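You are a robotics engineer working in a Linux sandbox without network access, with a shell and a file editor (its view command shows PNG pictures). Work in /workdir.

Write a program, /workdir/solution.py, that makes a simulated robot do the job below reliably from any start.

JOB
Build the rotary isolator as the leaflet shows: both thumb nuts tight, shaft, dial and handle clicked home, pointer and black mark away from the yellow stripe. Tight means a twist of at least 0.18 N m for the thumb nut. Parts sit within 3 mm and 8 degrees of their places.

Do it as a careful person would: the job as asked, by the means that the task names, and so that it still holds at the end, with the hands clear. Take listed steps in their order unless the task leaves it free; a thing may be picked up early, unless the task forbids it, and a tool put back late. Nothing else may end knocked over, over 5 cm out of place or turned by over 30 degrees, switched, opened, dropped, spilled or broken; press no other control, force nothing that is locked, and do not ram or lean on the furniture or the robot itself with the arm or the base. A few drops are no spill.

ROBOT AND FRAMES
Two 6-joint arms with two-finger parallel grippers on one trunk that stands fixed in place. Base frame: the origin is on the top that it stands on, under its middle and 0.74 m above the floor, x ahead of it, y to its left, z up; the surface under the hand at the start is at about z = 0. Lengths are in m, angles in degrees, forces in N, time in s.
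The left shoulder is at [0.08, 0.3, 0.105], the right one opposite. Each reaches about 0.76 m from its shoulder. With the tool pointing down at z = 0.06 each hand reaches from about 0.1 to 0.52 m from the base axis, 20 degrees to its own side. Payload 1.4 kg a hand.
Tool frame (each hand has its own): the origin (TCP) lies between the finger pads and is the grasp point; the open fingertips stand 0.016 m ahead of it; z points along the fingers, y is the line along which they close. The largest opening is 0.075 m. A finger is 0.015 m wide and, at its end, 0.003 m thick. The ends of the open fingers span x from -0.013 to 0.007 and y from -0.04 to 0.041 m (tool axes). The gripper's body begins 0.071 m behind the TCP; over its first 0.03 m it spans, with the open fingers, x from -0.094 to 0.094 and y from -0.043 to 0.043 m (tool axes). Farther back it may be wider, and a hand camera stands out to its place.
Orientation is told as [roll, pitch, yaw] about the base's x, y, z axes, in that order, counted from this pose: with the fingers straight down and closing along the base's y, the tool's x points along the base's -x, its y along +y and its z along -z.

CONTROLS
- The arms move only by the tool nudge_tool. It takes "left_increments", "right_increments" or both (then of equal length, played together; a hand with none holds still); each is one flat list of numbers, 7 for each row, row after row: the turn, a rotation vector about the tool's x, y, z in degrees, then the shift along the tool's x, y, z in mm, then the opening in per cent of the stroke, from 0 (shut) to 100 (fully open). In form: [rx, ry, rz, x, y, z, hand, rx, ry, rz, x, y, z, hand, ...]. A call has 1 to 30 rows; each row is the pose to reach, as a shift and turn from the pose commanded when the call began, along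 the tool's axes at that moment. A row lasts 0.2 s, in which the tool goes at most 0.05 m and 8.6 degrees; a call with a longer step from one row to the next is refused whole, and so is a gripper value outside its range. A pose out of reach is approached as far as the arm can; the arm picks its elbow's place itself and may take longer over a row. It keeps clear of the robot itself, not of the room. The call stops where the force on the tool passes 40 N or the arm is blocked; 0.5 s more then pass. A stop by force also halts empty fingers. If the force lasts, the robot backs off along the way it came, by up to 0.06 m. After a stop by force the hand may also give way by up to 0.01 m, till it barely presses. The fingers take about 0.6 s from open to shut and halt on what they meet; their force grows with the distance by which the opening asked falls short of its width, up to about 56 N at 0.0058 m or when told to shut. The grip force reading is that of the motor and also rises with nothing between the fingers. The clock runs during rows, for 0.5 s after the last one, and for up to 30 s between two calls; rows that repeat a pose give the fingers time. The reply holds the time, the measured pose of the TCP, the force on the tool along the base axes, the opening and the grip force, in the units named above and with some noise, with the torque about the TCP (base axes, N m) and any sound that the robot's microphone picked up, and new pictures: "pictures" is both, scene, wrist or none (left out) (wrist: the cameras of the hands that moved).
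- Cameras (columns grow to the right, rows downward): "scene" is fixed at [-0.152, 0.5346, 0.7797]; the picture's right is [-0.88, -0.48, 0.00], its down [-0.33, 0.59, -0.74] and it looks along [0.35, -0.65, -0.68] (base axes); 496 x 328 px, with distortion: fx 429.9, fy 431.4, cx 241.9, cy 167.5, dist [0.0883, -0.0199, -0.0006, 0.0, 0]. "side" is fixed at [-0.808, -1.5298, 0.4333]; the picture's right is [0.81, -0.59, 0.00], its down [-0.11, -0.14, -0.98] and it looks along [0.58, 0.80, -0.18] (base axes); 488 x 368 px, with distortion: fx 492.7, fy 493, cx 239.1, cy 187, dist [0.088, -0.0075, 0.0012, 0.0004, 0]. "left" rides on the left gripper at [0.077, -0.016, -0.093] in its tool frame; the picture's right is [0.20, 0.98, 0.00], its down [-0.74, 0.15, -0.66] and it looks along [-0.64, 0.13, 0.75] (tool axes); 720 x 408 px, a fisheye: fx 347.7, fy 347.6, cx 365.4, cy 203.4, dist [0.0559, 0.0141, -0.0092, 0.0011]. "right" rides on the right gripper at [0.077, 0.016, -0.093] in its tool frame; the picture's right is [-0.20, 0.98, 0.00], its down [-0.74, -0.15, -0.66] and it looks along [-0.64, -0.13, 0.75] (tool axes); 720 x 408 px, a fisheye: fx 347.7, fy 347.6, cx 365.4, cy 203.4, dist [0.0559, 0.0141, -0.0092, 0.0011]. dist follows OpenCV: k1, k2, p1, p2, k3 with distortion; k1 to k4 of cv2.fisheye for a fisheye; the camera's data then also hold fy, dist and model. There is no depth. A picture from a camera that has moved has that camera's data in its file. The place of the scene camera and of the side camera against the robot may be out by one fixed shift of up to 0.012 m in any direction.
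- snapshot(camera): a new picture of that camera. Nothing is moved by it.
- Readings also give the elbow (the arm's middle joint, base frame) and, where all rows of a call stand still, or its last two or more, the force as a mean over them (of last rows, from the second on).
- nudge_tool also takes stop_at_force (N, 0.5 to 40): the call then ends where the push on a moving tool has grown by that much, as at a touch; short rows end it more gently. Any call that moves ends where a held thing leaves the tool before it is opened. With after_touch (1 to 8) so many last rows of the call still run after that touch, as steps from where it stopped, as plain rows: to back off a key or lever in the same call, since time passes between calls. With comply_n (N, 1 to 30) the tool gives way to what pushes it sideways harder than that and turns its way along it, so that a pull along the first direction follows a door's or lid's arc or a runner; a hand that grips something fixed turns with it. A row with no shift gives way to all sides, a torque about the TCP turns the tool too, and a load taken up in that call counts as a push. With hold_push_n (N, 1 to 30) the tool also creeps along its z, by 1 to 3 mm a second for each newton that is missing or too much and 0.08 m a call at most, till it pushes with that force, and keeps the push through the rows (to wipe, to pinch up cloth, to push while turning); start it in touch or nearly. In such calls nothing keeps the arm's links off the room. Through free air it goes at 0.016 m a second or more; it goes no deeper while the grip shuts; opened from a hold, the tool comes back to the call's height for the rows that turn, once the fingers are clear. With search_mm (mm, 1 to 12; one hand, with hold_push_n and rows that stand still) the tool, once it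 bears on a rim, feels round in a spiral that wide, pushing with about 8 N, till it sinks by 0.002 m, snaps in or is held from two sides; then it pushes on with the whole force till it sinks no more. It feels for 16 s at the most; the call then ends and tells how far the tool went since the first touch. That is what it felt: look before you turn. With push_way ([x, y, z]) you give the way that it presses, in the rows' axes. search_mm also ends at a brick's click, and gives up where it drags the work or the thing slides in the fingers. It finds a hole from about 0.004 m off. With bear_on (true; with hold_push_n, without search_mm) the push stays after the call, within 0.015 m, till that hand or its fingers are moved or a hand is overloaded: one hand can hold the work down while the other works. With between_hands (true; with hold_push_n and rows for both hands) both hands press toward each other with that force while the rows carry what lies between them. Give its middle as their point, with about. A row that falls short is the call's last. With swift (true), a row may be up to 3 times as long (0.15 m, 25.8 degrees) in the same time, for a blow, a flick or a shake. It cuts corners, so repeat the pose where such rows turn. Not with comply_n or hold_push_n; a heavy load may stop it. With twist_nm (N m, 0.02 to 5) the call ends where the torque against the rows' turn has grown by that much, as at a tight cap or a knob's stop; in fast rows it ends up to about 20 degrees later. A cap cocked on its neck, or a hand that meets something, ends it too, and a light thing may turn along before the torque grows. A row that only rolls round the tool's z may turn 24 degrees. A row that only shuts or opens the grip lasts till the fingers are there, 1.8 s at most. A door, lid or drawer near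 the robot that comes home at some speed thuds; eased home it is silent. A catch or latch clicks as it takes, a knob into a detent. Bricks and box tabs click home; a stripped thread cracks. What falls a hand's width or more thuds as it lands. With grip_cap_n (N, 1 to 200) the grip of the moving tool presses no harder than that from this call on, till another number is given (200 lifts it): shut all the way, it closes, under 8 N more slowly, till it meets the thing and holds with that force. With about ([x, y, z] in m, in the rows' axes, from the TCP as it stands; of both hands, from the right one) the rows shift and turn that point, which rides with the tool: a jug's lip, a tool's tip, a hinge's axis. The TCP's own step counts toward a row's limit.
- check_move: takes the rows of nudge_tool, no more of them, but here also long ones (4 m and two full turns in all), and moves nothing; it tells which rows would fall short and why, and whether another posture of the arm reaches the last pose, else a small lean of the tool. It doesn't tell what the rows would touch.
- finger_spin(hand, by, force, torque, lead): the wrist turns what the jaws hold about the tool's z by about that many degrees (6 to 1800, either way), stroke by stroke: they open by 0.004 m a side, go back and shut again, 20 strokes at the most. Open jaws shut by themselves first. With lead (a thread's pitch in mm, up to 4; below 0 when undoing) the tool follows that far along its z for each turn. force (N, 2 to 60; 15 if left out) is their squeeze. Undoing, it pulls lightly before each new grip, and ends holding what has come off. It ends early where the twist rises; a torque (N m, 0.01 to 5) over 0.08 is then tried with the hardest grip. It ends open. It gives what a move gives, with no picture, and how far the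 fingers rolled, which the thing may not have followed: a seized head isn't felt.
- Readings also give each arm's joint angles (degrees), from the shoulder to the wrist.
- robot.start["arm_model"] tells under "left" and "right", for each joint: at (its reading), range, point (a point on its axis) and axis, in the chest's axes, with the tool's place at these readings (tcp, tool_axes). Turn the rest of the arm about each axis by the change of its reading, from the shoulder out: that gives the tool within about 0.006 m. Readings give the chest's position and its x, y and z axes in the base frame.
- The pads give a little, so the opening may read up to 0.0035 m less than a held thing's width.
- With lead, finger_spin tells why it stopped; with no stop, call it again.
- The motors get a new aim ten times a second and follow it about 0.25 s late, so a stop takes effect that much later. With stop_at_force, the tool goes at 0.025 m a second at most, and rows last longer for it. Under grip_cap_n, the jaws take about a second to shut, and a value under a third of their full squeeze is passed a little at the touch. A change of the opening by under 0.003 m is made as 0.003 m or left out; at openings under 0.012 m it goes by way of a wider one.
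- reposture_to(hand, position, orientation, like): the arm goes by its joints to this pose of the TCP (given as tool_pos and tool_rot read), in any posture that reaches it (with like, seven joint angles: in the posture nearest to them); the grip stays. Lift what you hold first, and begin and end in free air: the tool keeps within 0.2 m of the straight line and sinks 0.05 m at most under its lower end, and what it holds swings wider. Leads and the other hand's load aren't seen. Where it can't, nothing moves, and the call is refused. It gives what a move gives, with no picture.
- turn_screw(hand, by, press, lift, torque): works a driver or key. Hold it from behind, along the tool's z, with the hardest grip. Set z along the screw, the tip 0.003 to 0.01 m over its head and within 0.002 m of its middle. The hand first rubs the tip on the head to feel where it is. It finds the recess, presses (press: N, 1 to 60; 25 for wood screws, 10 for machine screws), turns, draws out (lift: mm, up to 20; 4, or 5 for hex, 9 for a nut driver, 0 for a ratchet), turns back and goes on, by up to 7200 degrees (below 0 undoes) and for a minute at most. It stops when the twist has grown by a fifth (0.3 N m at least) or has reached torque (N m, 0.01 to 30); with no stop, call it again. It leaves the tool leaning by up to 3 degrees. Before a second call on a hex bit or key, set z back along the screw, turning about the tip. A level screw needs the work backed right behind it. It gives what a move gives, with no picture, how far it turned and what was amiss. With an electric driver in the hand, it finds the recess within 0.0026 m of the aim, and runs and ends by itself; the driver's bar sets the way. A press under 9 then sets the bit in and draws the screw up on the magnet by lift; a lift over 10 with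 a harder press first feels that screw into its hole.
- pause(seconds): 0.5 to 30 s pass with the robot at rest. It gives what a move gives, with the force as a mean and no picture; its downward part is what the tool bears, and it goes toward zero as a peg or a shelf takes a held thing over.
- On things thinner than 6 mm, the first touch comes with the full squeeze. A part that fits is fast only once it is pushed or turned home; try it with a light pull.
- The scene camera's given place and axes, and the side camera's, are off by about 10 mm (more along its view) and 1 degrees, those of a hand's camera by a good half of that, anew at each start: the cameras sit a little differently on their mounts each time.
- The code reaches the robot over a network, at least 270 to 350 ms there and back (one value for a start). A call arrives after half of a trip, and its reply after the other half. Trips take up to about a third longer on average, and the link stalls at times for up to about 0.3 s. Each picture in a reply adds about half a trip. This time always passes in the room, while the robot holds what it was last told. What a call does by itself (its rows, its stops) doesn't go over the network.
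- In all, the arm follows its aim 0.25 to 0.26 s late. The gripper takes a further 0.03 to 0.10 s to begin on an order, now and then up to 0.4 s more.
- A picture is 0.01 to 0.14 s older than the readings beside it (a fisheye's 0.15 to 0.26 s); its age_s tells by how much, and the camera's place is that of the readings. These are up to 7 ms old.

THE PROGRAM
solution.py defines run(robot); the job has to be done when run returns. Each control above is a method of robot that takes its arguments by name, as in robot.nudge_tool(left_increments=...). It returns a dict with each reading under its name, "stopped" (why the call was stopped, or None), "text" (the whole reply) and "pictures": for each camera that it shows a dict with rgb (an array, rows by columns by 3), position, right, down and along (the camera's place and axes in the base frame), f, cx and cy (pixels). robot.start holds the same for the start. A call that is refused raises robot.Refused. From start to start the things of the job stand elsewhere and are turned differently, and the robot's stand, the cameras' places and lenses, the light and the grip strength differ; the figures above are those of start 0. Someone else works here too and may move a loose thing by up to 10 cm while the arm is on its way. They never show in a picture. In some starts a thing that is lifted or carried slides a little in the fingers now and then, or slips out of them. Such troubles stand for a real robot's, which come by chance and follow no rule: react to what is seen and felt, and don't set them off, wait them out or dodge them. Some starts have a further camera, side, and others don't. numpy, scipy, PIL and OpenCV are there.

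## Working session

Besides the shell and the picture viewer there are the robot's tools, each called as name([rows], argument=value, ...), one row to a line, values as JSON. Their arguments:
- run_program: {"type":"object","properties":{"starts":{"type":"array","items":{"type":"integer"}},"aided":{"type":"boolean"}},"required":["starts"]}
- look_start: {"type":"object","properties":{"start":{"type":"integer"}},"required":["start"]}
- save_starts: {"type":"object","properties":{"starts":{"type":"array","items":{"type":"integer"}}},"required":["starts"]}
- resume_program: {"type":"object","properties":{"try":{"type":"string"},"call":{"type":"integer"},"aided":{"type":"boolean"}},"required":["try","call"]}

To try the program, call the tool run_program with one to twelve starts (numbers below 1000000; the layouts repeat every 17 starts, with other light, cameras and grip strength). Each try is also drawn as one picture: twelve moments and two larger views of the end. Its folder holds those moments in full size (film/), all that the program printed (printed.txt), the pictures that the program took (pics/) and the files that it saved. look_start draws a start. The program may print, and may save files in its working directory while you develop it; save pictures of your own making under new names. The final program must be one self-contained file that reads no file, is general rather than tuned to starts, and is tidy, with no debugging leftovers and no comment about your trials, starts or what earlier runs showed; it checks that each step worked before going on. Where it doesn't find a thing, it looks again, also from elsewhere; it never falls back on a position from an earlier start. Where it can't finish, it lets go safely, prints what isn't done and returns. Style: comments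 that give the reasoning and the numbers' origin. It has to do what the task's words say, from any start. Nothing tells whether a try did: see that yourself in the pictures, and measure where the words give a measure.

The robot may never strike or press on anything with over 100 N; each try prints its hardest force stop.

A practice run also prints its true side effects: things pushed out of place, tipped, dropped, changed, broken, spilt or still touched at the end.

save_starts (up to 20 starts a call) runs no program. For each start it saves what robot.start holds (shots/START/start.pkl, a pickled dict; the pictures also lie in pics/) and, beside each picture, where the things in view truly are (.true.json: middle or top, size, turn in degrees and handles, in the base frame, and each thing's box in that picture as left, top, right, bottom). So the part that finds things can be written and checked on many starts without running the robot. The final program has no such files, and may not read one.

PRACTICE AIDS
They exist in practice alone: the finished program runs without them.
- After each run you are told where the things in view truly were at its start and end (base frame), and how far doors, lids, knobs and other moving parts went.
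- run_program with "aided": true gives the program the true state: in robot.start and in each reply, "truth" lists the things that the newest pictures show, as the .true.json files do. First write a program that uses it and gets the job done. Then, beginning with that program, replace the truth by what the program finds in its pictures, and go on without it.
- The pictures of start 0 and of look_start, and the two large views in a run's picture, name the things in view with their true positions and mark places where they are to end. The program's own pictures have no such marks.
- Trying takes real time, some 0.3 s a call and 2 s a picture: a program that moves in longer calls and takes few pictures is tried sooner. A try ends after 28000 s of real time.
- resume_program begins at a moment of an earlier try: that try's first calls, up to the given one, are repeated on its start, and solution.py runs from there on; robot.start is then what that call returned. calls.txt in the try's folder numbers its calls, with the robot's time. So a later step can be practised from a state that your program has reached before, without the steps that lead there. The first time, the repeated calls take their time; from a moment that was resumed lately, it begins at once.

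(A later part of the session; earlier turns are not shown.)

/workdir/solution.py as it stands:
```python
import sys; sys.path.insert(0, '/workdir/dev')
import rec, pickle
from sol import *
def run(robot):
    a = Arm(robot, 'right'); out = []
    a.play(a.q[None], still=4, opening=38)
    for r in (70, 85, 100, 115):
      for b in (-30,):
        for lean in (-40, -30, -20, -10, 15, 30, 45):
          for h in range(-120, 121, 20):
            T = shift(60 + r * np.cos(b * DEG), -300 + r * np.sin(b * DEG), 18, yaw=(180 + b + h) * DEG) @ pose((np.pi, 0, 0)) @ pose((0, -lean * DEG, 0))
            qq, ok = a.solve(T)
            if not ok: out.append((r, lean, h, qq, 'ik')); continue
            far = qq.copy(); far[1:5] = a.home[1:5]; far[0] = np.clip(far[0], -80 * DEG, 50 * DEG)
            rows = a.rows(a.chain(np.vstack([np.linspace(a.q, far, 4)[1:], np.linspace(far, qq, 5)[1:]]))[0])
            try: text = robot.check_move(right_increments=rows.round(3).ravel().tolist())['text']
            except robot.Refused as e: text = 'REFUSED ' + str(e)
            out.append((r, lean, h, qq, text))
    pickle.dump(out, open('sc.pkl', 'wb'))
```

```bash
cd /workdir; printf "import sys; sys.path.insert(0,'/workdir/dev')\nfrom drive import run\n" > /workdir/solution.py; ls dev dev/src runs; wc -l dev/src/*.py; cat dev/src/a_maths.py dev/src/b_shapes.py
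```

```text
dev:
__pycache__
baseM.pkl
build.sh
cal.pkl
calfit.py
calmodel.py
cfg.json
deckV.pkl
dimfit.py
drive.py
ed.py
ex.py
exps.py
fake.py
fingfit.py
fingfit2.py
fitparts.py
kin.py
lg.sh
m0.py
mont.py
rec.py
show.py
snap.py
sol.py
src
t1.py
t10.py
t11.py
t12.py
t13.py
t14.py
t15.py
t16.py
t2.py
t3.py
t4.py
t5.py
t6.py
t7.py
t8.py
t9.py
truth.py
vis.py

dev/src:
a_maths.py
b_shapes.py
c_arm.py
d_picture.py
e_world.py
f_moves.py
g_hands.py
h_job.py

runs:
002_start4
003_start9
004_start2
005_start1
005_start13
005_start2
006_start1
007_start12
007_start2
008_start12
008_start2
008_start24
008_start32
009_start2
010_start2
011_start2
012_start2
013_start2
014_start2
015_start2
016_start2
017_start2
018_start2
019_start2
020_start2
fake2
   85 dev/src/a_maths.py
  227 dev/src/b_shapes.py
  188 dev/src/c_arm.py
  234 dev/src/d_picture.py
  391 dev/src/e_world.py
  288 dev/src/f_moves.py
  249 dev/src/g_hands.py
  188 dev/src/h_job.py
 1850 total
"""Build the rotary isolator of the leaflet."""
import itertools

import cv2
import numpy as np
from scipy.spatial import ConvexHull, cKDTree
from scipy.spatial.transform import Rotation

# Lengths are millimetres and angles radians; the robot's units are met only at its calls.
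DEG = np.pi / 180
UP = np.array([0.0, 0.0, 1.0])
FINGERS_DOWN = np.diag([-1.0, 1.0, -1.0])       # the tool's axes at roll = pitch = yaw = 0


# --------------------------------------------------------------------------- poses (4 x 4)

def pose(turn=(0, 0, 0), at=(0, 0, 0)):
    """Pose from a rotation vector and a place; stacks of either give a stack of poses."""
    turn, at = np.broadcast_arrays(np.asarray(turn, float), np.asarray(at, float))
    out = np.zeros(turn.shape[:-1] + (4, 4))
    out[..., :3, :3] = Rotation.from_rotvec(turn.reshape(-1, 3).copy()).as_matrix().reshape(turn.shape + (3,))
    out[..., :3, 3], out[..., 3, 3] = at, 1
    return out


def frame(axes, at):
    """Pose from three nearly square axes (columns) and a place."""
    u, _, v = np.linalg.svd(axes)
    out = pose(at=at)
    out[:3, :3] = u @ v
    return out


def shift(x=0.0, y=0.0, z=0.0, yaw=0.0):
    return pose((0, 0, yaw), (x, y, z))


def twist(v):
    """Pose from six numbers: shift, then rotation vector."""
    return pose(v[..., 3:], v[..., :3])


def untwist(m):
    turn = Rotation.from_matrix(m[..., :3, :3].reshape(-1, 3, 3)).as_rotvec()
    return np.concatenate([m[..., :3, 3], turn.reshape(m.shape[:-2] + (3,))], -1)


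def invert(m):
    out = np.zeros_like(m)
    out[..., :3, :3] = np.swapaxes(m[..., :3, :3], -1, -2)
    out[..., :3, 3] = -(out[..., :3, :3] @ m[..., :3, 3:])[..., 0]
    out[..., 3, 3] = 1
    return out


def place(m, points):
    """The points carried by a pose, or by each of a stack of poses."""
    return points @ np.swapaxes(m[..., :3, :3], -1, -2) + m[..., None, :3, 3]


def skew(a):
    return np.array([[0, -a[2], a[1]], [a[2], 0, -a[0]], [-a[1], a[0], 0.0]])


def adjoint(m):
    """Turns a small twist in the frame m into the same motion told in m's parent."""
    r = m[:3, :3]
    return np.block([[r, skew(m[:3, 3]) @ r], [np.zeros((3, 3)), r]])


def norm(v):
    return np.linalg.norm(v, axis=-1)


def yaw_of(m):
    return np.arctan2(m[..., 1, 0], m[..., 0, 0])


def wrap(angle, period=2 * np.pi):
    return (angle + period / 2) % period - period / 2


def spreads(mm, degrees):
    """Six standard deviations of a pose; each argument is one number or three."""
    return np.r_[np.ones(3) * mm, np.ones(3) * degrees * DEG]


# --------------------------------------------------------------------------- shapes

class Solids:
    """A union of convex solids, each the hull of its corners."""

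    def __init__(self, corner_sets):
        self.corner_sets = [np.asarray(c, float) for c in corner_sets]
        planes = [np.unique(ConvexHull(c).equations.round(6), axis=0) for c in self.corner_sets]
        self.first = np.cumsum([0] + [len(p) for p in planes[:-1]])
        self.normals, self.offsets = np.vstack(planes)[:, :3], np.vstack(planes)[:, 3]
        self.corners = np.vstack(self.corner_sets)
        self.middle = (self.corners.min(0) + self.corners.max(0)) / 2
        self.radius = norm(self.corners - self.middle).max()

    def distance(self, points):
        """Distance to the nearest solid, below 0 inside; near edges it errs on the small side."""
        above = (points @ self.normals.T + self.offsets).astype(np.float32)
        return np.maximum.reduceat(above, self.first, axis=-1).min(-1)

    def hides(self, eye, points, grow=-0.1):
        """Whether the line from the eye to each point runs through a solid."""
        rate = (points - eye) @ self.normals.T
        rate[rate == 0] = 1e-12
        cut = (grow - self.offsets - self.normals @ eye) / rate
        enters = np.maximum.reduceat(np.where(rate < 0, cut, 0), self.first, axis=1)
        leaves = np.minimum.reduceat(np.where(rate > 0, cut, 1), self.first, axis=1)
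        return ((enters < leaves) & (enters < 1) & (leaves > 0)).any(1)


def rect(width, depth, x=0.0, y=0.0):
    return np.array([[-width, -depth], [width, -depth], [width, depth], [-width, depth]]) / 2 + [x, y]


def oval(width, depth=None, x=0.0, y=0.0, sides=16):
    a = np.arange(sides) * 2 * np.pi / sides
    return np.c_[np.cos(a) * width / 2 + x, np.sin(a) * (depth or width) / 2 + y]


def raised(outline, *heights):
    return np.vstack([np.c_[outline, np.full(len(outline), z)] for z in heights])


def outward(outline):
    side = np.roll(outline, -1, 0) - outline
    return np.c_[side[:, 1], -side[:, 0], np.zeros(len(side))] / norm(side)[:, None]


def inset(outline, points):
    """How far each point lies inside a convex outline, seen from above."""
    normals = outward(outline)[:, :2]
    return ((normals * outline).sum(1) - points[:, :2] @ normals.T).min(1)


def along(a, b, step):
    n = max(1, int(norm(b - a) / step + 0.437))
    return a + (np.arange(n)[:, None] + 0.5) / n * (b - a)


class Shape(Solids):
    """A part as upright prisms (outline, foot, top, colour) with flat marks (outline, height,
    colour) on their upper faces; a mark without colour is a hole.  It is sampled into edge
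    points, which a pose is fitted to, and into coloured skin points, which tell parts apart."""

    def __init__(self, prisms, marks=(), step=2.5, holes_below=()):
        super().__init__([raised(outline, foot, top) for outline, foot, top, _ in prisms])
        self.sample_edges(prisms, marks, holes_below, step)
        self.sample_skin(prisms, marks, holes_below, step)
        _, one_per_cell = np.unique((self.points / 4).round(), axis=0, return_index=True)
        self.hull_points = self.points[one_per_cell]
        self.top = self.corners[:, 2].max()
        wider = (self.corners[:, None, :2] + oval(16, sides=8)).reshape(-1, 2)
        wider = wider[ConvexHull(wider).vertices]
        self.ring = raised(np.vstack([along(a, b, 4) for a, b in zip(wider, np.roll(wider, 1, 0))]), 0)

    def sample_edges(self, prisms, marks, holes_below, step):
        lines = []                                  # from, to, the normals of the two faces
        for outline, foot, top, _ in prisms:
            low, high, normals = raised(outline, foot), raised(outline, top), outward(outline)
            for i in range(len(outline)):
                lines += [(high[i - 1], high[i], UP, normals[i - 1]),
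                          (low[i - 1], low[i], -UP, normals[i - 1]),
                          (low[i], high[i], normals[i - 1], normals[i])]
        for outline, z, side in [m[:2] + (UP,) for m in marks] + [h + (-UP,) for h in holes_below]:
            ring = raised(outline, z)
            lines += [(ring[i - 1], ring[i], side, side) for i in range(len(ring))]
        rows = [(p, (b - a) / norm(b - a), n1, n2) for a, b, n1, n2 in lines for p in along(a, b, step)]
        points, ways, n1, n2 = map(np.array, zip(*rows))
        # An edge of a prism is none of the part where a neighbour covers it or carries its face on.
        one, other, both = (self.distance(points + 0.1 * v) < 0 for v in (n1 - n2, n2 - n1, n1 + n2))
        keep = ~((one != other) & ~both | one & other & both) | (n1 == n2).all(1)
        self.points, self.ways, self.faces = points[keep], ways[keep], (n1[keep], n2[keep])
        self.rounded = ((n1 * n2).sum(1) > 0.8)[keep] & (np.abs(self.ways[:, 2]) > 0.5)

    def sample_skin(self, prisms, marks, holes_below, step):
        def fill(outline, z, pitch, margin):
            low, high = outline.min(0), outline.max(0)
            xs, ys = (along(low[k:k + 1], high[k:k + 1], pitch)[:, 0] for k in (0, 1))
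            grid = raised(np.array(list(itertools.product(xs, ys))), z)
            return grid[inset(outline, grid) > margin]

        patches = []                                # points, normal, colour, whether it is a mark
        for outline, foot, top, colour in prisms:
            patches += [(fill(outline, top, 2 * step, 0.7), UP, colour, False),
                        (fill(outline, foot, 2 * step, 0.7), -UP, colour, False)]
            heights = along(np.array([foot]), np.array([top]), 2 * step)[:, 0]
            for i, normal in enumerate(outward(outline)):
                side = along(outline[i], outline[(i + 1) % len(outline)], 2 * step)
                patches.append((raised(side, *heights), normal, colour, False))
        rows = []
        for points, normal, colour, _ in patches:
            bare = self.distance(points + 0.1 * normal) > 0
            for outline, z, *_ in list(marks) + list(holes_below):
                bare &= (points[:, 2] != z) | (inset(outline, points) < -0.7)
            rows += [(p, normal, colour, False) for p in points[bare]]
        for outline, z, colour in marks:
            if colour:
                pitch = max(1.5, np.ptp(outline, axis=0).prod() ** 0.5 / 4)
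                rows += [(p, UP, colour, True) for p in fill(outline, z, pitch, 0.6)]
        self.skin, self.skin_normals, self.skin_colours, self.marked = map(np.array, zip(*rows))

    def edges_seen_from(self, eye):
        """Edge points in view; the seams of a rounded side count only as its outline."""
        one, other = (((eye - self.points) * n).sum(1) > 0 for n in self.faces)
        index = np.flatnonzero(np.where(self.rounded, one != other, one | other))
        return index[~self.hides(eye, self.points[index])]

    def skin_seen_from(self, eye):
        sight = eye - self.skin
        index = np.flatnonzero((sight * self.skin_normals).sum(1) > 0.3 * norm(sight))
        return index[~self.hides(eye, self.skin[index])]


# Each part's origin is the middle of its foot; its -y side faces the yellow stripe when it is
# built in.  The sizes were measured in close pictures of the parts.
STUD_X, STUD_TOP, BLOCK_TOP = 38.0, 83.0, 16.0
DECK_HEIGHT, DECK_FLOOR, SLOT_Y = 16.0, 4.0, -20.0


def frame_walls(width, depth, wall, y, foot, top, colour):
    return ([(rect(width, wall, 0, y + s * (depth - wall) / 2), foot, top, colour) for s in (-1, 1)]
            + [(rect(wall, depth - 2 * wall, s * (width - wall) / 2, y), foot, top, colour) for s in (-1, 1)])


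def deck_shape(colour):
    blocks = [(rect(19, 56, s * 37.5), DECK_FLOOR, DECK_HEIGHT, colour) for s in (-1, 1)]
    holes = [oval(7.1, x=-STUD_X), oval(7.1, x=STUD_X), oval(12)]
    return Shape([(rect(94, 56), 0, DECK_FLOOR, colour)] + blocks
                 + frame_walls(40, 13.5, 1.5, SLOT_Y, DECK_FLOOR, DECK_FLOOR + 3, colour),
                 [(holes[0], DECK_HEIGHT, None), (holes[1], DECK_HEIGHT, None), (holes[2], DECK_FLOOR, None)]
                 + [(rect(7, 9, s * 24.5, SLOT_Y), DECK_FLOOR, "copper") for s in (-1, 1)],
                 holes_below=[(h, 0) for h in holes])


def plate_shape():
    holes = [oval(6.9, x=-STUD_X), oval(6.9, x=STUD_X), oval(11.8)]
    ribs = [(rect(44, 4, 0, s * 26), 5, 13, "white") for s in (-1, 1)]
    return Shape([(rect(94, 56), 0, 5, "white")] + ribs + frame_walls(30, 30, 2.5, 0, 5, 9.7, "white"),
                 [(h, 5, None) for h in holes], holes_below=[(h, 0) for h in holes])


SHAPES = {
    "base": Shape([(rect(140, 90), 0, 6, "blue"), (rect(94, 56), 6, BLOCK_TOP, "black")]
                  + [(oval(5.4, x=s * STUD_X), BLOCK_TOP, STUD_TOP, "steel") for s in (-1, 1)],
                  [(rect(26.8, 20.8), BLOCK_TOP, "black"), (rect(95, 10, 0, -37.2), 6, "yellow")], step=3),
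    "shaft": Shape([(rect(26, 20), 0, 6, "white"), (rect(7.6, 7.6), 6, 93.6, "steel")], step=2),
    "brown deck": deck_shape("brown"),
    "black deck": deck_shape("black"),
    "grey deck": deck_shape("grey"),
    "cam": Shape([(oval(19, 26, sides=28), 0, 11, "white")],
                 [(rect(8.4, 8.4), 11, None)] + [(rect(4, 5, 0, s * 9.4), 11, "red") for s in (-1, 1)],
                 step=1.3, holes_below=[(rect(8.4, 8.4), 0)]),
    "bridge": Shape([(rect(36, 8.9), 0, 8.9, "copper")],
                    [(oval(6, x=s * 13.4, sides=10), 8.9, "rivet") for s in (-1, 1)], step=1.3),
    "end plate": plate_shape(),
    "nut": Shape([(oval(26, sides=12), 3, 13, "black"), (oval(12, sides=12), 0, 3, "brass")],
                 [(oval(6.5), 13, None)], step=1.3),
    "dial": Shape([(rect(56, 56), 15.5, 24, "orange"), (rect(24, 24), 0, 15.5, "orange")],
                  [(oval(12), 24, None), (rect(8, 8, 0, 24), 24, "ink")], step=2),
    "handle": Shape([(oval(38, sides=32), 0, 12, "red"),
                     (np.array([[-6, -19], [6, -19], [6, 11.5], [0, 19.5], [-6, 11.5]]), 12, 29, "red")],
                    [(np.array([[-3.8, 4], [3.8, 4], [0, 18]]), 29, "white")], step=1.5),
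}

# The gripper in the tool's frame, from the robot's description and pictures of the hand.  A
# finger is a wedge that widens to -x and thickens outward; its y counts from its pad.
TIP_Z = 16.0
STROKE = 75.0
FINGER_SECTIONS = [raised(np.array([[back, pad], [front, pad], [front, outer], [back, outer]]), z)
                   for z, back, front, pad, outer in ((TIP_Z + 0.5, -7, 5.5, 0, 3), (-11, -30.5, 6, 0, 8),
                                                      (-35, -53, 6.3, 1, 18), (-50, -74, 6.5, 1.5, 24),
                                                      (-58, -94, 6.5, 1.5, 25), (-71, -94, 6.5, 1.5, 25))]
FINGER = Solids([np.vstack(pair) for pair in zip(FINGER_SECTIONS, FINGER_SECTIONS[1:])])
HAND_BODY = Solids([raised(rect(102, 86, -43), -101, -71),          # rails
                    raised(rect(80, 76, -43), -200, -101),          # motor
                    raised(rect(80, 40, 35), -135, -105),           # the camera's bracket
                    raised(rect(36, 68, 84), -122, -84)])           # the camera, of either hand


def wire(solids, step):
    """Points on the edges of four-sided solids."""
    pairs = [(i, (i + 1) % 4 + 4 * (i // 4)) for i in range(8)] + [(i, i + 4) for i in range(4)]
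    return np.vstack([solids.corners] + [along(c[i], c[j], step) for c in solids.corner_sets
                                         for i, j in pairs if norm(c[i] - c[j]) > step])


FINGER_POINTS, BODY_POINTS = np.unique(wire(FINGER, 11), axis=0), wire(HAND_BODY, 30)


def hand_points(opening):
    finger = FINGER_POINTS + [0, opening / 2, 0]
    return np.vstack([finger, finger * [1, -1, 1], BODY_POINTS])


def hand_distance(points, opening):
    """Distance of points (tool frame) from the gripper."""
    folded = points.copy()
    folded[..., 1] = np.abs(points[..., 1]) - opening / 2
    return np.minimum(FINGER.distance(folded), HAND_BODY.distance(points))


def fingers_hide(eye, points, opening, grow):
    """Whether a finger stands between the eye and each point (tool frame)."""
    root = [0, opening / 2, 0]
    return np.any([FINGER.hides(eye * side - root, points * side - root, grow)
                   for side in ([1, 1, 1], [1, -1, 1])], axis=0)
```

```bash
cd /workdir; cat dev/src/c_arm.py dev/src/f_moves.py
```

```text
# --------------------------------------------------------------------------- arms

JOINTS = [0, 1, 3, 4, 5, 6]                     # the third of the seven readings is no joint
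ROW_MM, ROW_TURN = 36.0, 7.5 * DEG              # a row may take 50 mm and 8.6 degrees
JOINT_MARGIN = 1.5 * DEG
STICTION = np.array([0.07, 0.2, 0.12, 0.25, 0.17, 0.25]) * DEG                           # a joint starts to move this far behind its aim


class Arm:
    """One arm: its kinematics, what has been learnt of their errors, and its calls.

    `q` always means joint angles as the motors read them.  The true joints differ from them by
    offsets and by sag under gravity, and the arm's foot is shifted and tilted: these are its 6, 4
    and 6 `errors`.  `rest` is what that model leaves over near the present posture, and `mount`
    is the true place of the camera on the hand."""

    def __init__(self, robot, side):
        self.robot, self.side = robot, side
        start, model = robot.start, robot.start["arm_model"][side]
        chest = frame(np.array(start["chest axes"]).T, np.array(start["chest position"]) * 1000)
        self.home = np.array(model["at"])[JOINTS] * DEG
        self.low, self.high = (np.array(model["range"])[JOINTS] * DEG + [JOINT_MARGIN, -JOINT_MARGIN]).T
        self.pivots = place(chest, np.array(model["point"])[JOINTS] * 1000)
        self.axes = np.array(model["axis"])[JOINTS] @ chest[:3, :3].T
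        self.axes /= norm(self.axes)[:, None]
        self.home_tool = chest @ frame(np.array(model["tool_axes"]).T, np.array(model["tcp"]) * 1000)
        self.shoulder = self.pivots[0] * [1, 1, 0]
        self.errors, self.rest = np.zeros(16), pose()
        self.command, self.held, self.width, self.slack = 100.0, None, 0.0, np.zeros(6)
        self.note(start)
        camera = start["pictures"][side]
        axes = np.c_[camera["right"], camera["down"], camera["along"]]
        self.mount = invert(self.read) @ frame(axes, np.array(camera["position"]) * 1000)
        self.lens, self.q_looked = Lens(camera), self.q

    # ---- kinematics; all of it takes stacks of postures

    def chain(self, q):
        """Tool pose, joint pivots and joint axes at these angles."""
        angle = np.asarray(q) - self.home
        m = np.broadcast_to(np.eye(4), angle.shape[:-1] + (4, 4))
        pivots, axes = [], []
        for i, (pivot, axis) in enumerate(zip(self.pivots, self.axes)):
            pivots.append(m[..., :3, :3] @ pivot + m[..., :3, 3])
            axes.append(m[..., :3, :3] @ axis)
            k = np.zeros((4, 4))
            k[:3, :3], k[:3, 3] = skew(axis), np.cross(pivot, axis)
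            a = angle[..., i, None, None]
            m = m @ (np.eye(4) + np.sin(a) * k + (1 - np.cos(a)) * (k @ k))
        return m @ self.home_tool, np.stack(pivots, -2), np.stack(axes, -2)

    def loads(self, q):
        """Rough gravity torques (N m) on joints 2 to 5, for links of 0.7 to 1.3 kg."""
        tool, pivots, axes = self.chain(q)
        weights = [((pivots[..., 1, :] + pivots[..., 2, :]) / 2, 0.013, 1),
                   ((pivots[..., 2, :] + pivots[..., 3, :]) / 2, 0.010, 2),
                   (pivots[..., 4, :], 0.007, 3), ((pivots[..., 5, :] + tool[..., :3, 3]) / 2, 0.007, 5)]
        return np.stack([sum(w * (np.cross(UP, c - pivots[..., j, :]) * axes[..., j, :]).sum(-1)
                             for c, w, link in weights if link >= j) for j in range(1, 5)], -1)

    def true_joints(self, q):
        out = q + self.errors[:6]
        out[..., 1:5] += self.errors[6:10] * self.loads(q)
        return out

    @property
    def foot(self):
        return pose(at=self.shoulder) @ twist(self.errors[10:]) @ pose(at=-self.shoulder)

    def tool_at(self, q):
        return self.foot @ self.chain(self.true_joints(q))[0] @ self.rest

    def sensitivity(self):
        """How the true tool pose (a twist in its own frame) depends on `errors`."""
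        tool, pivots, axes = self.chain(self.true_joints(self.q))
        rates = np.c_[np.cross(axes, tool[:3, 3] - pivots) @ tool[:3, :3], axes @ tool[:3, :3]].T
        return np.c_[rates, rates[:, 1:5] * self.loads(self.q), adjoint(invert(tool) @ pose(at=self.shoulder))]

    def descend_on(self, goals, q, rounds, low=-np.inf, high=np.inf, turn_weight=200.0):
        """Damped Newton steps on the plain chain; returns the angles and what is still missing."""
        weight = np.r_[1, 1, 1, [turn_weight] * 3]
        for _ in range(rounds):
            tool, pivots, axes = self.chain(q)
            miss = untwist(goals @ invert(tool))
            miss[..., :3] = goals[..., :3, 3] - tool[..., :3, 3]
            miss *= weight
            if np.abs(miss).max() < 0.02:
                break
            rates = np.concatenate([np.cross(axes, tool[..., None, :3, 3] - pivots), axes], -1) * weight
            pull = (rates @ miss[..., None])[..., 0]
            rates = rates * ~((q <= low) & (pull < 0) | (q >= high) & (pull > 0))[..., None]
            normal = rates @ np.swapaxes(rates, -1, -2) + 10 * np.eye(6)
            step = np.linalg.solve(normal, rates @ miss[..., None])[..., 0]
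            q = np.clip(q + step * np.minimum(1, 0.5 / (np.abs(step).max(-1, keepdims=True) + 1e-9)), low, high)
        return q, norm(miss)

    def solve(self, goals, seed=None, turn_weight=200.0):
        """Angles that bring the true tool to the goals, and whether they get there."""
        goals = invert(self.foot) @ goals @ invert(self.rest)
        if seed is None:
            wrist = place(goals, np.array([[-43.0, 0, -150]]))[..., 0, :] - self.shoulder
            q = np.broadcast_to(self.home, goals.shape[:-2] + (6,)).copy()
            bearing, mirror = np.arctan2(wrist[..., 1], wrist[..., 0]), np.sign(self.axes[0, 2])
            q[..., 0] = mirror * bearing
            q[..., 5] = mirror * wrap(bearing - np.arctan2(-goals[..., 0, 1], goals[..., 1, 1]))
            q = self.descend_on(goals, q, 8)[0]
        else:
            q = np.broadcast_to(seed, goals.shape[:-2] + (6,))
        for rounds in (6, 3):
            off = self.true_joints(q) - q
            q, miss = self.descend_on(goals, np.clip(q, self.low, self.high) + off, rounds,
                                      self.low + off, self.high + off, turn_weight)
            q = q - off
        return q, miss < 0.5

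    @property
    def tool(self):
        return self.tool_at(self.q)

    # ---- calls

    def note(self, reply):
        """Take over the readings of a reply."""
        def get(name):
            return np.array(reply[f"{self.side}_{name}"], float)

        turn = Rotation.from_euler("xyz", get("tool_rot"), degrees=True).as_matrix()
        self.read = frame(turn @ FINGERS_DOWN, get("tool_pos") * 1000)
        # The pose is told more finely than the angles, so these are refined to match it.
        self.q = self.descend_on(self.read, get("joint angles")[JOINTS] * DEG, 4)[0]
        self.aim = self.read
        self.opening, self.force = float(get("width")) * 1000, get("contact_force")
        self.reply = reply

    def rows(self, poses):
        steps = untwist(invert(self.aim) @ poses)
        return np.c_[steps[:, 3:] / DEG, steps[:, :3], np.full(len(steps), self.command)]

    def play(self, path, still=0, picture=False, pressing=False, opening=None, **options):
        """Run through the postures, a row each, then stand for `still` rows, in which the
        fingers go to the `opening` if one is given.  Returns whether all rows ran.  Rows count
        from the pose last commanded, which is taken to be the one measured: that works off
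        friction and sag.  Only while `pressing` do the two differ."""
        poses, before = self.chain(np.vstack([path] + [path[-1:]] * still))[0], self.q
        commands = np.full(len(poses), self.command)
        if opening is not None:
            commands[len(path):] = min(100.0, 100 * opening / STROKE)
        while len(poses):
            # Rotation vectors stretch as they grow, so a call turns by 90 degrees at most.
            rows = self.rows(poses[:30])
            far = norm(rows[:, :3]) > 90
            count = max(1, far.argmax()) if far.any() else len(far)
            rows[:count, 6], self.command = commands[:count], commands[count - 1]
            now, poses, commands = poses[:count], poses[count:], commands[count:]
            arguments = {f"{self.side}_increments": rows[:count].round(3).ravel().tolist(), **options}
            if picture and not len(poses):
                arguments["pictures"] = "wrist"
            self.note(self.robot.nudge_tool(**arguments))
            if self.reply["stopped"]:
                return False
            if pressing or len(poses):
                self.aim = now[-1]
        moved = np.abs(self.q - before) > 0.04 * DEG
        last = path[-1] - (path[-2] if len(path) > 1 else before)
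        self.slack = np.where(moved, np.sign(last) * STICTION, (self.slack + path[-1] - before).clip(-STICTION, STICTION))
        return True

    def eased(self, q):
        """What to ask for so that the joints, with their friction, stop at q."""
        way = q - self.q
        return q + (np.abs(way) > 0.04 * DEG) * (np.sign(way) * STICTION - self.slack)

    def between(self, a, b, pace=1.0):
        """Postures from a (left out) to b, evenly spaced and no more than a row apart."""
        fine = self.chain(np.linspace(a, b, 9))[0]
        steps = untwist(invert(fine[:-1]) @ fine[1:])
        rows = 8 * max(norm(steps[:, :3]).max() / ROW_MM, norm(steps[:, 3:]).max() / ROW_TURN) / pace
        return np.linspace(a, b, int(rows) + 2)[1:]

    def line(self, goal, step):
        """Postures on the straight way of the true tool to the goal, or None if out of reach."""
        tool = self.tool
        way = untwist(invert(tool) @ goal)
        count = int(max(norm(way[:3]) / step, norm(way[3:]) / ROW_TURN)) + 1
        path, reached = self.solve(tool @ twist(np.linspace(0 * way, way, count + 1)[1:]), self.q)
        return path if reached.all() else None


# --------------------------------------------------------------------------- moving about

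FAR = 30.0                                      # gaps beyond this are not worked out
LINK_RADIUS = 48.0
SPOTS = CHART[::12, ::12].reshape(-1, 3)
# The robot's own fixtures: the camera pole at the origin, and each arm's plate and column.
FIXTURES = Solids([np.vstack([raised(oval(105, sides=8), 0, 60), raised(oval(70, x=-60, sides=8), 450)])]
                  + [raised(outline + [60, y], foot, top) for y in (-300, 300) for outline, foot, top in
                     ((rect(72, 200), 0, 5), (oval(80, sides=8), 0, 70), (oval(104, sides=8), 70, 135))])


class Trouble(Exception):
    """A step did not work; the state of things has been noted, so it can be tried anew."""


class Mover(World):
    """Plans and makes moves that keep clear of everything known."""

    def __init__(self, robot):
        super().__init__(robot)
        self.robot, self.surveyed = robot, False
        self.random = np.random.default_rng(0)
        # Postures with the hand up and its camera looking down, to choose views and detours from.
        low, high = np.array([[-125, -50, 40, -20, 30, -115], [125, 60, 150, 85, 150, 115]]) * DEG
        for arm in self.arms:
            q = self.random.uniform(low, high, (100000, 6))
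            tool = arm.tool_at(q)
            camera = tool @ arm.mount
            arm.park = arm.home
            arm.postures = q[(camera[:, 2, 2] < -0.72) & (camera[:, 2, 3] < 370) & (tool[:, 2, 3] > 110)]
        for arm in self.arms:
            self.glimpse(arm, self.take_in(arm, robot.start["pictures"][arm.side]))

    def other(self, arm):
        return self.arms[arm is self.arms[0]]

    @staticmethod
    def links(arm, q):
        """Points along upper arm, forearm and wrist."""
        pivots = place(arm.foot, arm.chain(arm.true_joints(q))[1])
        share = np.array([0.25, 0.5, 0.75, 1.0])[:, None]
        return np.concatenate([pivots[..., i, None, :] * (1 - share) + pivots[..., i + 1, None, :] * share
                               for i in range(1, 5)], -2)

    @staticmethod
    def hand_gap(in_hand, shape, opening):
        """Gap between the gripper and a shape at each of these poses in the tool's frame."""
        gap = np.full(len(in_hand), FAR)
        near = hand_distance(place(in_hand, shape.middle[None])[:, 0], opening) < shape.radius + FAR
        if near.any():
            tips = hand_points(opening)
            tips = tips[tips[:, 2] > -12]
            gap[near] = np.minimum(hand_distance(place(in_hand[near], shape.hull_points), opening).min(1),
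                                   shape.distance(place(invert(in_hand[near]), tips)).min(1))
        return np.minimum(gap, FAR)

    @staticmethod
    def part_gap(poses, shape, other):
        """Gap between a shape at each of these poses in another's frame, and that other."""
        gap = np.full(len(poses), FAR)
        near = other.distance(place(poses, shape.middle[None])[:, 0]) < shape.radius + FAR
        if near.any():
            gap[near] = np.minimum(other.distance(place(poses[near], shape.hull_points)).min(1),
                                   shape.distance(place(invert(poses[near]), other.hull_points)).min(1))
        return np.minimum(gap, FAR)

    def room_gap(self, arm, q, opening, load=None, parked=False):
        """Gap of the arm to the robot, the leaflet and the fences, less 10 mm for what these
        coarse shapes and charts may be off.  The other arm counts as it stands, or as parked."""
        hand = hand_points(opening)[::3]
        if load is not None:
            hand = np.vstack([hand, place(load[1], load[0].hull_points[::6])])
        hand, links = place(arm.tool_at(q), hand), self.links(arm, q)
        other = self.other(arm)
        stands = other.park if parked else other.q
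        theirs = cKDTree(np.vstack([self.links(other, stands), place(other.tool_at(stands), hand_points(STROKE)[::3])]))
        gaps = [FIXTURES.distance(hand).min(1) + 7,
                norm(hand[:, :, None] - links[:, None, :4]).min((1, 2)) - 30,
                theirs.query(hand[:, ::4])[0].min(1) - LINK_RADIUS, theirs.query(links)[0].min(1) - 2 * LINK_RADIUS]
        # The robot itself keeps the palm about 90 mm from the front of the shoulder.
        tool, pivots, _ = arm.chain(q)
        front = arm.shoulder + (pivots[:, 1] - pivots[:, 0]) * [2.2, 2.2, 0] + 112 * UP
        gaps.append(norm(place(tool, np.array([[-37.0, 0, -66]]))[:, 0] - front) - 90 + 10)
        for points, radius in ((hand, 0), (links, LINK_RADIUS)):
            gaps.append(-(points[..., :2] @ self.fences[:, :2].T + self.fences[:, 2]).max((1, 2)) - radius)
            if self.leaflet is not None:
                gaps.append(LEAFLET.distance(place(invert(self.leaflet), points)).min(1) - radius)
        if not self.surveyed:
            # Until the table is known, stay over the height of any part and near the shoulder.
            gaps += [hand[..., 2].min(1) - 105, 380 - norm(hand[..., :2] - arm.shoulder[:2]).max(1)]
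        return np.min(gaps, axis=0) - 10

    def things_gap(self, tools, opening, ignore=(), load=None):
        """Gap of the gripper, and of its load (shape, pose in hand), to the things."""
        gap = np.full(len(tools), FAR)
        for thing in self.found():
            if thing not in ignore and not isinstance(thing.parent, Arm):
                at = thing.world
                gap = np.minimum(gap, self.hand_gap(invert(tools) @ at, thing.shape, opening))
                if load is not None:
                    gap = np.minimum(gap, self.part_gap(invert(at) @ tools @ load[1], load[0], thing.shape))
        return gap

    def gap(self, arm, q):
        """Gap of the arm as it is, with what it holds, to everything."""
        load = arm.held and (arm.held.shape, arm.held.pose)
        tools, lowest = arm.tool_at(q), hand_points(arm.opening)
        if load:
            lowest = np.vstack([lowest, place(load[1], load[0].corners)])
        return np.min([self.room_gap(arm, q, arm.opening, load), self.things_gap(tools, arm.opening, (), load),
                       place(tools, lowest)[..., 2].min(1)], axis=0)

    def route(self, arm, goal, start=None, margin=14.0):
        """Corners of a free way to a posture, or None.  It goes straight in the joints if it
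        can, else up, across and down, else round by some raised posture."""
        start = arm.q if start is None else start
        ends = np.array([start, goal])
        end_gaps, end_places = self.gap(arm, ends), arm.tool_at(ends)[:, :3, 3]
        known = {}

        def free(a, b):
            key = a.tobytes() + b.tobytes()
            if key not in known:
                q = arm.between(a, b, pace=0.4)
                # Near either end the way may be as narrow as it is there.
                away = norm(arm.tool_at(q)[:, None, :3, 3] - end_places)
                needed = np.minimum((end_gaps - 1.5 + 0.1 * np.maximum(away - 30, 0)).min(1), margin)
                known[key] = all((self.gap(arm, q[k::3]) >= needed[k::3]).all() for k in range(min(3, len(q))))
            return known[key]

        def raised_by(q, height):
            return arm.solve(shift(z=height) @ arm.tool_at(q), q, turn_weight=20.0)[0] if height else q

        heights = (0, 25, 55, 90, 130)
        outs, ins = ([raised_by(q, h) for h in heights] for q in ends)
        pairs = sorted(itertools.product(range(len(heights)), repeat=2), key=sum)
        ways = [[outs[i], ins[j]] for i, j in pairs]
        detours = arm.postures[np.argsort(norm(arm.postures - start) + norm(arm.postures - goal))[:300]]
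        detours = detours[self.gap(arm, detours) > margin][::3][:25]
        ways += [[outs[i], via, ins[j]] for i, j in ((1, 1), (3, 1), (1, 3), (3, 3), (0, 0)) for via in detours]
        refusals = 0
        for way in ways:
            corners = [start] + way + [goal]
            corners = [start] + [b for a, b in zip(corners, corners[1:]) if a is not b and norm(a - b) > 0]
            if refusals < 12 and all(free(a, b) for a, b in zip(corners, corners[1:])):
                if self.allowed(arm, corners):
                    return corners
                refusals += 1
        return None

    def accepts(self, arm, goal):
        """Whether the robot would let the tool go to this pose, coming from well outside."""
        q = arm.solve(goal)[0]
        outside = [np.r_[p[0], arm.home[1:5], p[5]] for p in (arm.q, q)]
        outside[1][0] = np.clip(q[0], -50 * DEG, 50 * DEG)
        return not self.near_robot(arm, q[None]) or self.allowed(arm, [arm.q, *outside, q], "another posture")

    @staticmethod
    def near_robot(arm, q):
        hand = place(arm.tool_at(q), BODY_POINTS)
        return min(norm(hand[..., :2] - spot).min() for spot in (arm.shoulder[:2], np.zeros(2))) < 125

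    def allowed(self, arm, corners, or_else="every row"):
        """Whether the robot's own check passes the way; it is asked only near the robot."""
        q = np.vstack([arm.between(a, b) for a, b in zip(corners, corners[1:])] or corners)
        if not self.near_robot(arm, q):
            return True
        rows = arm.rows(arm.chain(q[::-(len(q) // 30 + 1)][::-1])[0])
        for last, turn in zip(rows[:, :3], rows[1:, :3]):
            if norm(turn - last) > 180:         # go on past half a turn rather than flip over
                turn *= 1 - 360 / norm(turn)
        try:
            reply = self.robot.check_move(**{f"{arm.side}_increments": rows.round(3).ravel().tolist()})
        except self.robot.Refused:
            return True
        self.log("check", None, None, reply["text"][:200])
        return "every row is in reach" in reply["text"] or or_else in reply["text"]

    def follow_route(self, arm, corners, look=False, **options):
        """Go along the corners, resting a row at each so that the lagging arm does not cut it."""
        legs = [arm.between(a, b) for a, b in zip(corners, corners[1:])] or [corners[0][None]]
        path = np.vstack([np.vstack([leg, leg[-1:]]) for leg in legs])
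        return self.step(arm, path, look=look, **options)

    def step(self, arm, path, look=False, still=0, **options):
        """Run a path, with a picture at its end if asked; that has to wait for the arm to rest."""
        if not arm.play(path, max(still, 2 * look), look, **options):
            raise Trouble(f"the {arm.side} arm was stopped: {arm.reply['stopped']}")
        if look:
            return self.take_in(arm, arm.reply["pictures"][arm.side])

    def look(self, arm):
        return self.step(arm, arm.q[None], look=True)

    def rest(self, arm):
        """Park an arm out of the other's way."""
        if norm(arm.q - arm.park) > 3 * DEG:
            corners = self.route(arm, arm.park)
            if corners:
                self.follow_route(arm, corners)

    def choose_park(self, arm):
        """A raised posture on the arm's own side, well clear of everything."""
        choice = np.vstack([arm.home, arm.postures])
        hand = place(arm.tool_at(choice), BODY_POINTS)
        aside = (hand[..., 1] * np.sign(arm.shoulder[1])).min(1) > 210
        choice = choice[aside & (norm(hand[..., :2] - arm.shoulder[:2]).min(1) > 130)]
        arm.park = choice[np.argmax(np.minimum(self.gap(arm, choice), 28) - norm(choice - arm.home))]

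    def view(self, arm, spots, worth, farthest=460.0):
        """Take a picture from the posture that shows most of what the spots are worth.
        Returns it and which spots it shows."""
        tools = arm.tool_at(arm.postures)
        cameras = tools @ arm.mount
        points = place(invert(cameras), spots)
        reach = norm(points)
        shown = (arm.lens.shows(arm.lens.project(points), 45) & (reach < farthest)
                 & (cameras[:, 2:3, 3] > 0.62 * reach))
        mask = cv2.dilate(self.finger_mask(arm), np.ones((41, 41)))
        shown &= sample(mask, arm.lens.project(points), cv2.INTER_NEAREST) == 0
        merit = (shown * (1.3 - 0.6 * reach / farthest)) @ worth * (1 - 0.05 * norm(arm.postures - arm.q))
        order = np.argsort(-merit)
        for group in np.array_split(order, 10):
            group = group[(merit[group] > 0) & (self.gap(arm, arm.postures[group]) > 18)]
            for i in group[:3]:
                corners = self.route(arm, arm.postures[i])
                if corners:
                    return self.follow_route(arm, corners, look=True), shown[i]
        return None, None

    def survey(self, wanted, worth, arms, pictures):
        """Look over the table until `wanted()` holds, each time at what is worth most of the
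        SPOTS; their worth falls as they are seen."""
        nearer = np.argmin([norm(SPOTS - arm.shoulder) for arm in self.arms], axis=0)
        own = {arm: nearer == i for i, arm in enumerate(self.arms)}
        arm = arms[0]
        for _ in range(pictures):
            if wanted():
                break
            beyond = (SPOTS[:, :2] @ self.fences[:, :2].T + self.fences[:, 2]).max(1) > 100
            arm = max(arms, key=lambda a: (worth * ~beyond)[own[a]].sum() * (2 if a is arm else 1))
            if self.surveyed:
                self.rest(self.other(arm))
            keep = worth > 0.01 * worth.max()
            picture, shown = self.view(arm, SPOTS[keep], (worth * np.where(beyond, 0.3, 1))[keep])
            if picture is None:
                worth[own[arm]] *= 0.3
                continue
            worth[np.flatnonzero(keep)[shown]] *= 0.12
            self.drop_doubtful()
            self.search(arm, picture)
            self.glimpse(arm, picture, anew=not self.surveyed)
        return wanted()

    def within_reach(self):
        """Worth of the SPOTS for a search of the whole table."""
        reach = np.min([norm(SPOTS - arm.shoulder) for arm in self.arms], axis=0)
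        return np.clip((620 - reach) / 150, 0, 1) * np.clip((SPOTS[:, 0] + 80) / 160, 0, 1)

    def explore(self):
        """Find the leaflet and the parts.  One arm goes first: the other stays where it is until
        the leaflet, which may stand right beside it, is on the chart."""
        worth = self.within_reach()
        for pictures in (6, 2, 2):
            self.survey(lambda: False, worth, self.arms[:1], pictures)
            self.find_leaflet()
            if self.leaflet is not None:
                break
        self.survey(lambda: False, worth, self.arms[::-1], 3)
        self.survey(lambda: not self.missing() and all(t.seen > 1 for t in self.things if t.shape.radius > 40),
                    worth, self.arms[::-1], 10)
        self.find_leaflet()
        self.surveyed = True
        for arm in self.arms:
            self.choose_park(arm)

    def look_for(self, wanted, around):
        """Search round a place, then everywhere."""
        near = np.exp(-0.5 * (norm(SPOTS - around * [1, 1, 0]) / 80) ** 2)
        return self.survey(wanted, near, self.arms, 4) or self.survey(wanted, self.within_reach(), self.arms, 12)

    def drop_doubtful(self, misses=2):
        """A loose thing that pictures fail to show where it should be is missing again."""
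        for thing in self.found():
            if thing.parent is None and thing.misses >= min(misses, thing.seen):
                thing.last, thing.pose = thing.pose[:3, 3], None
```

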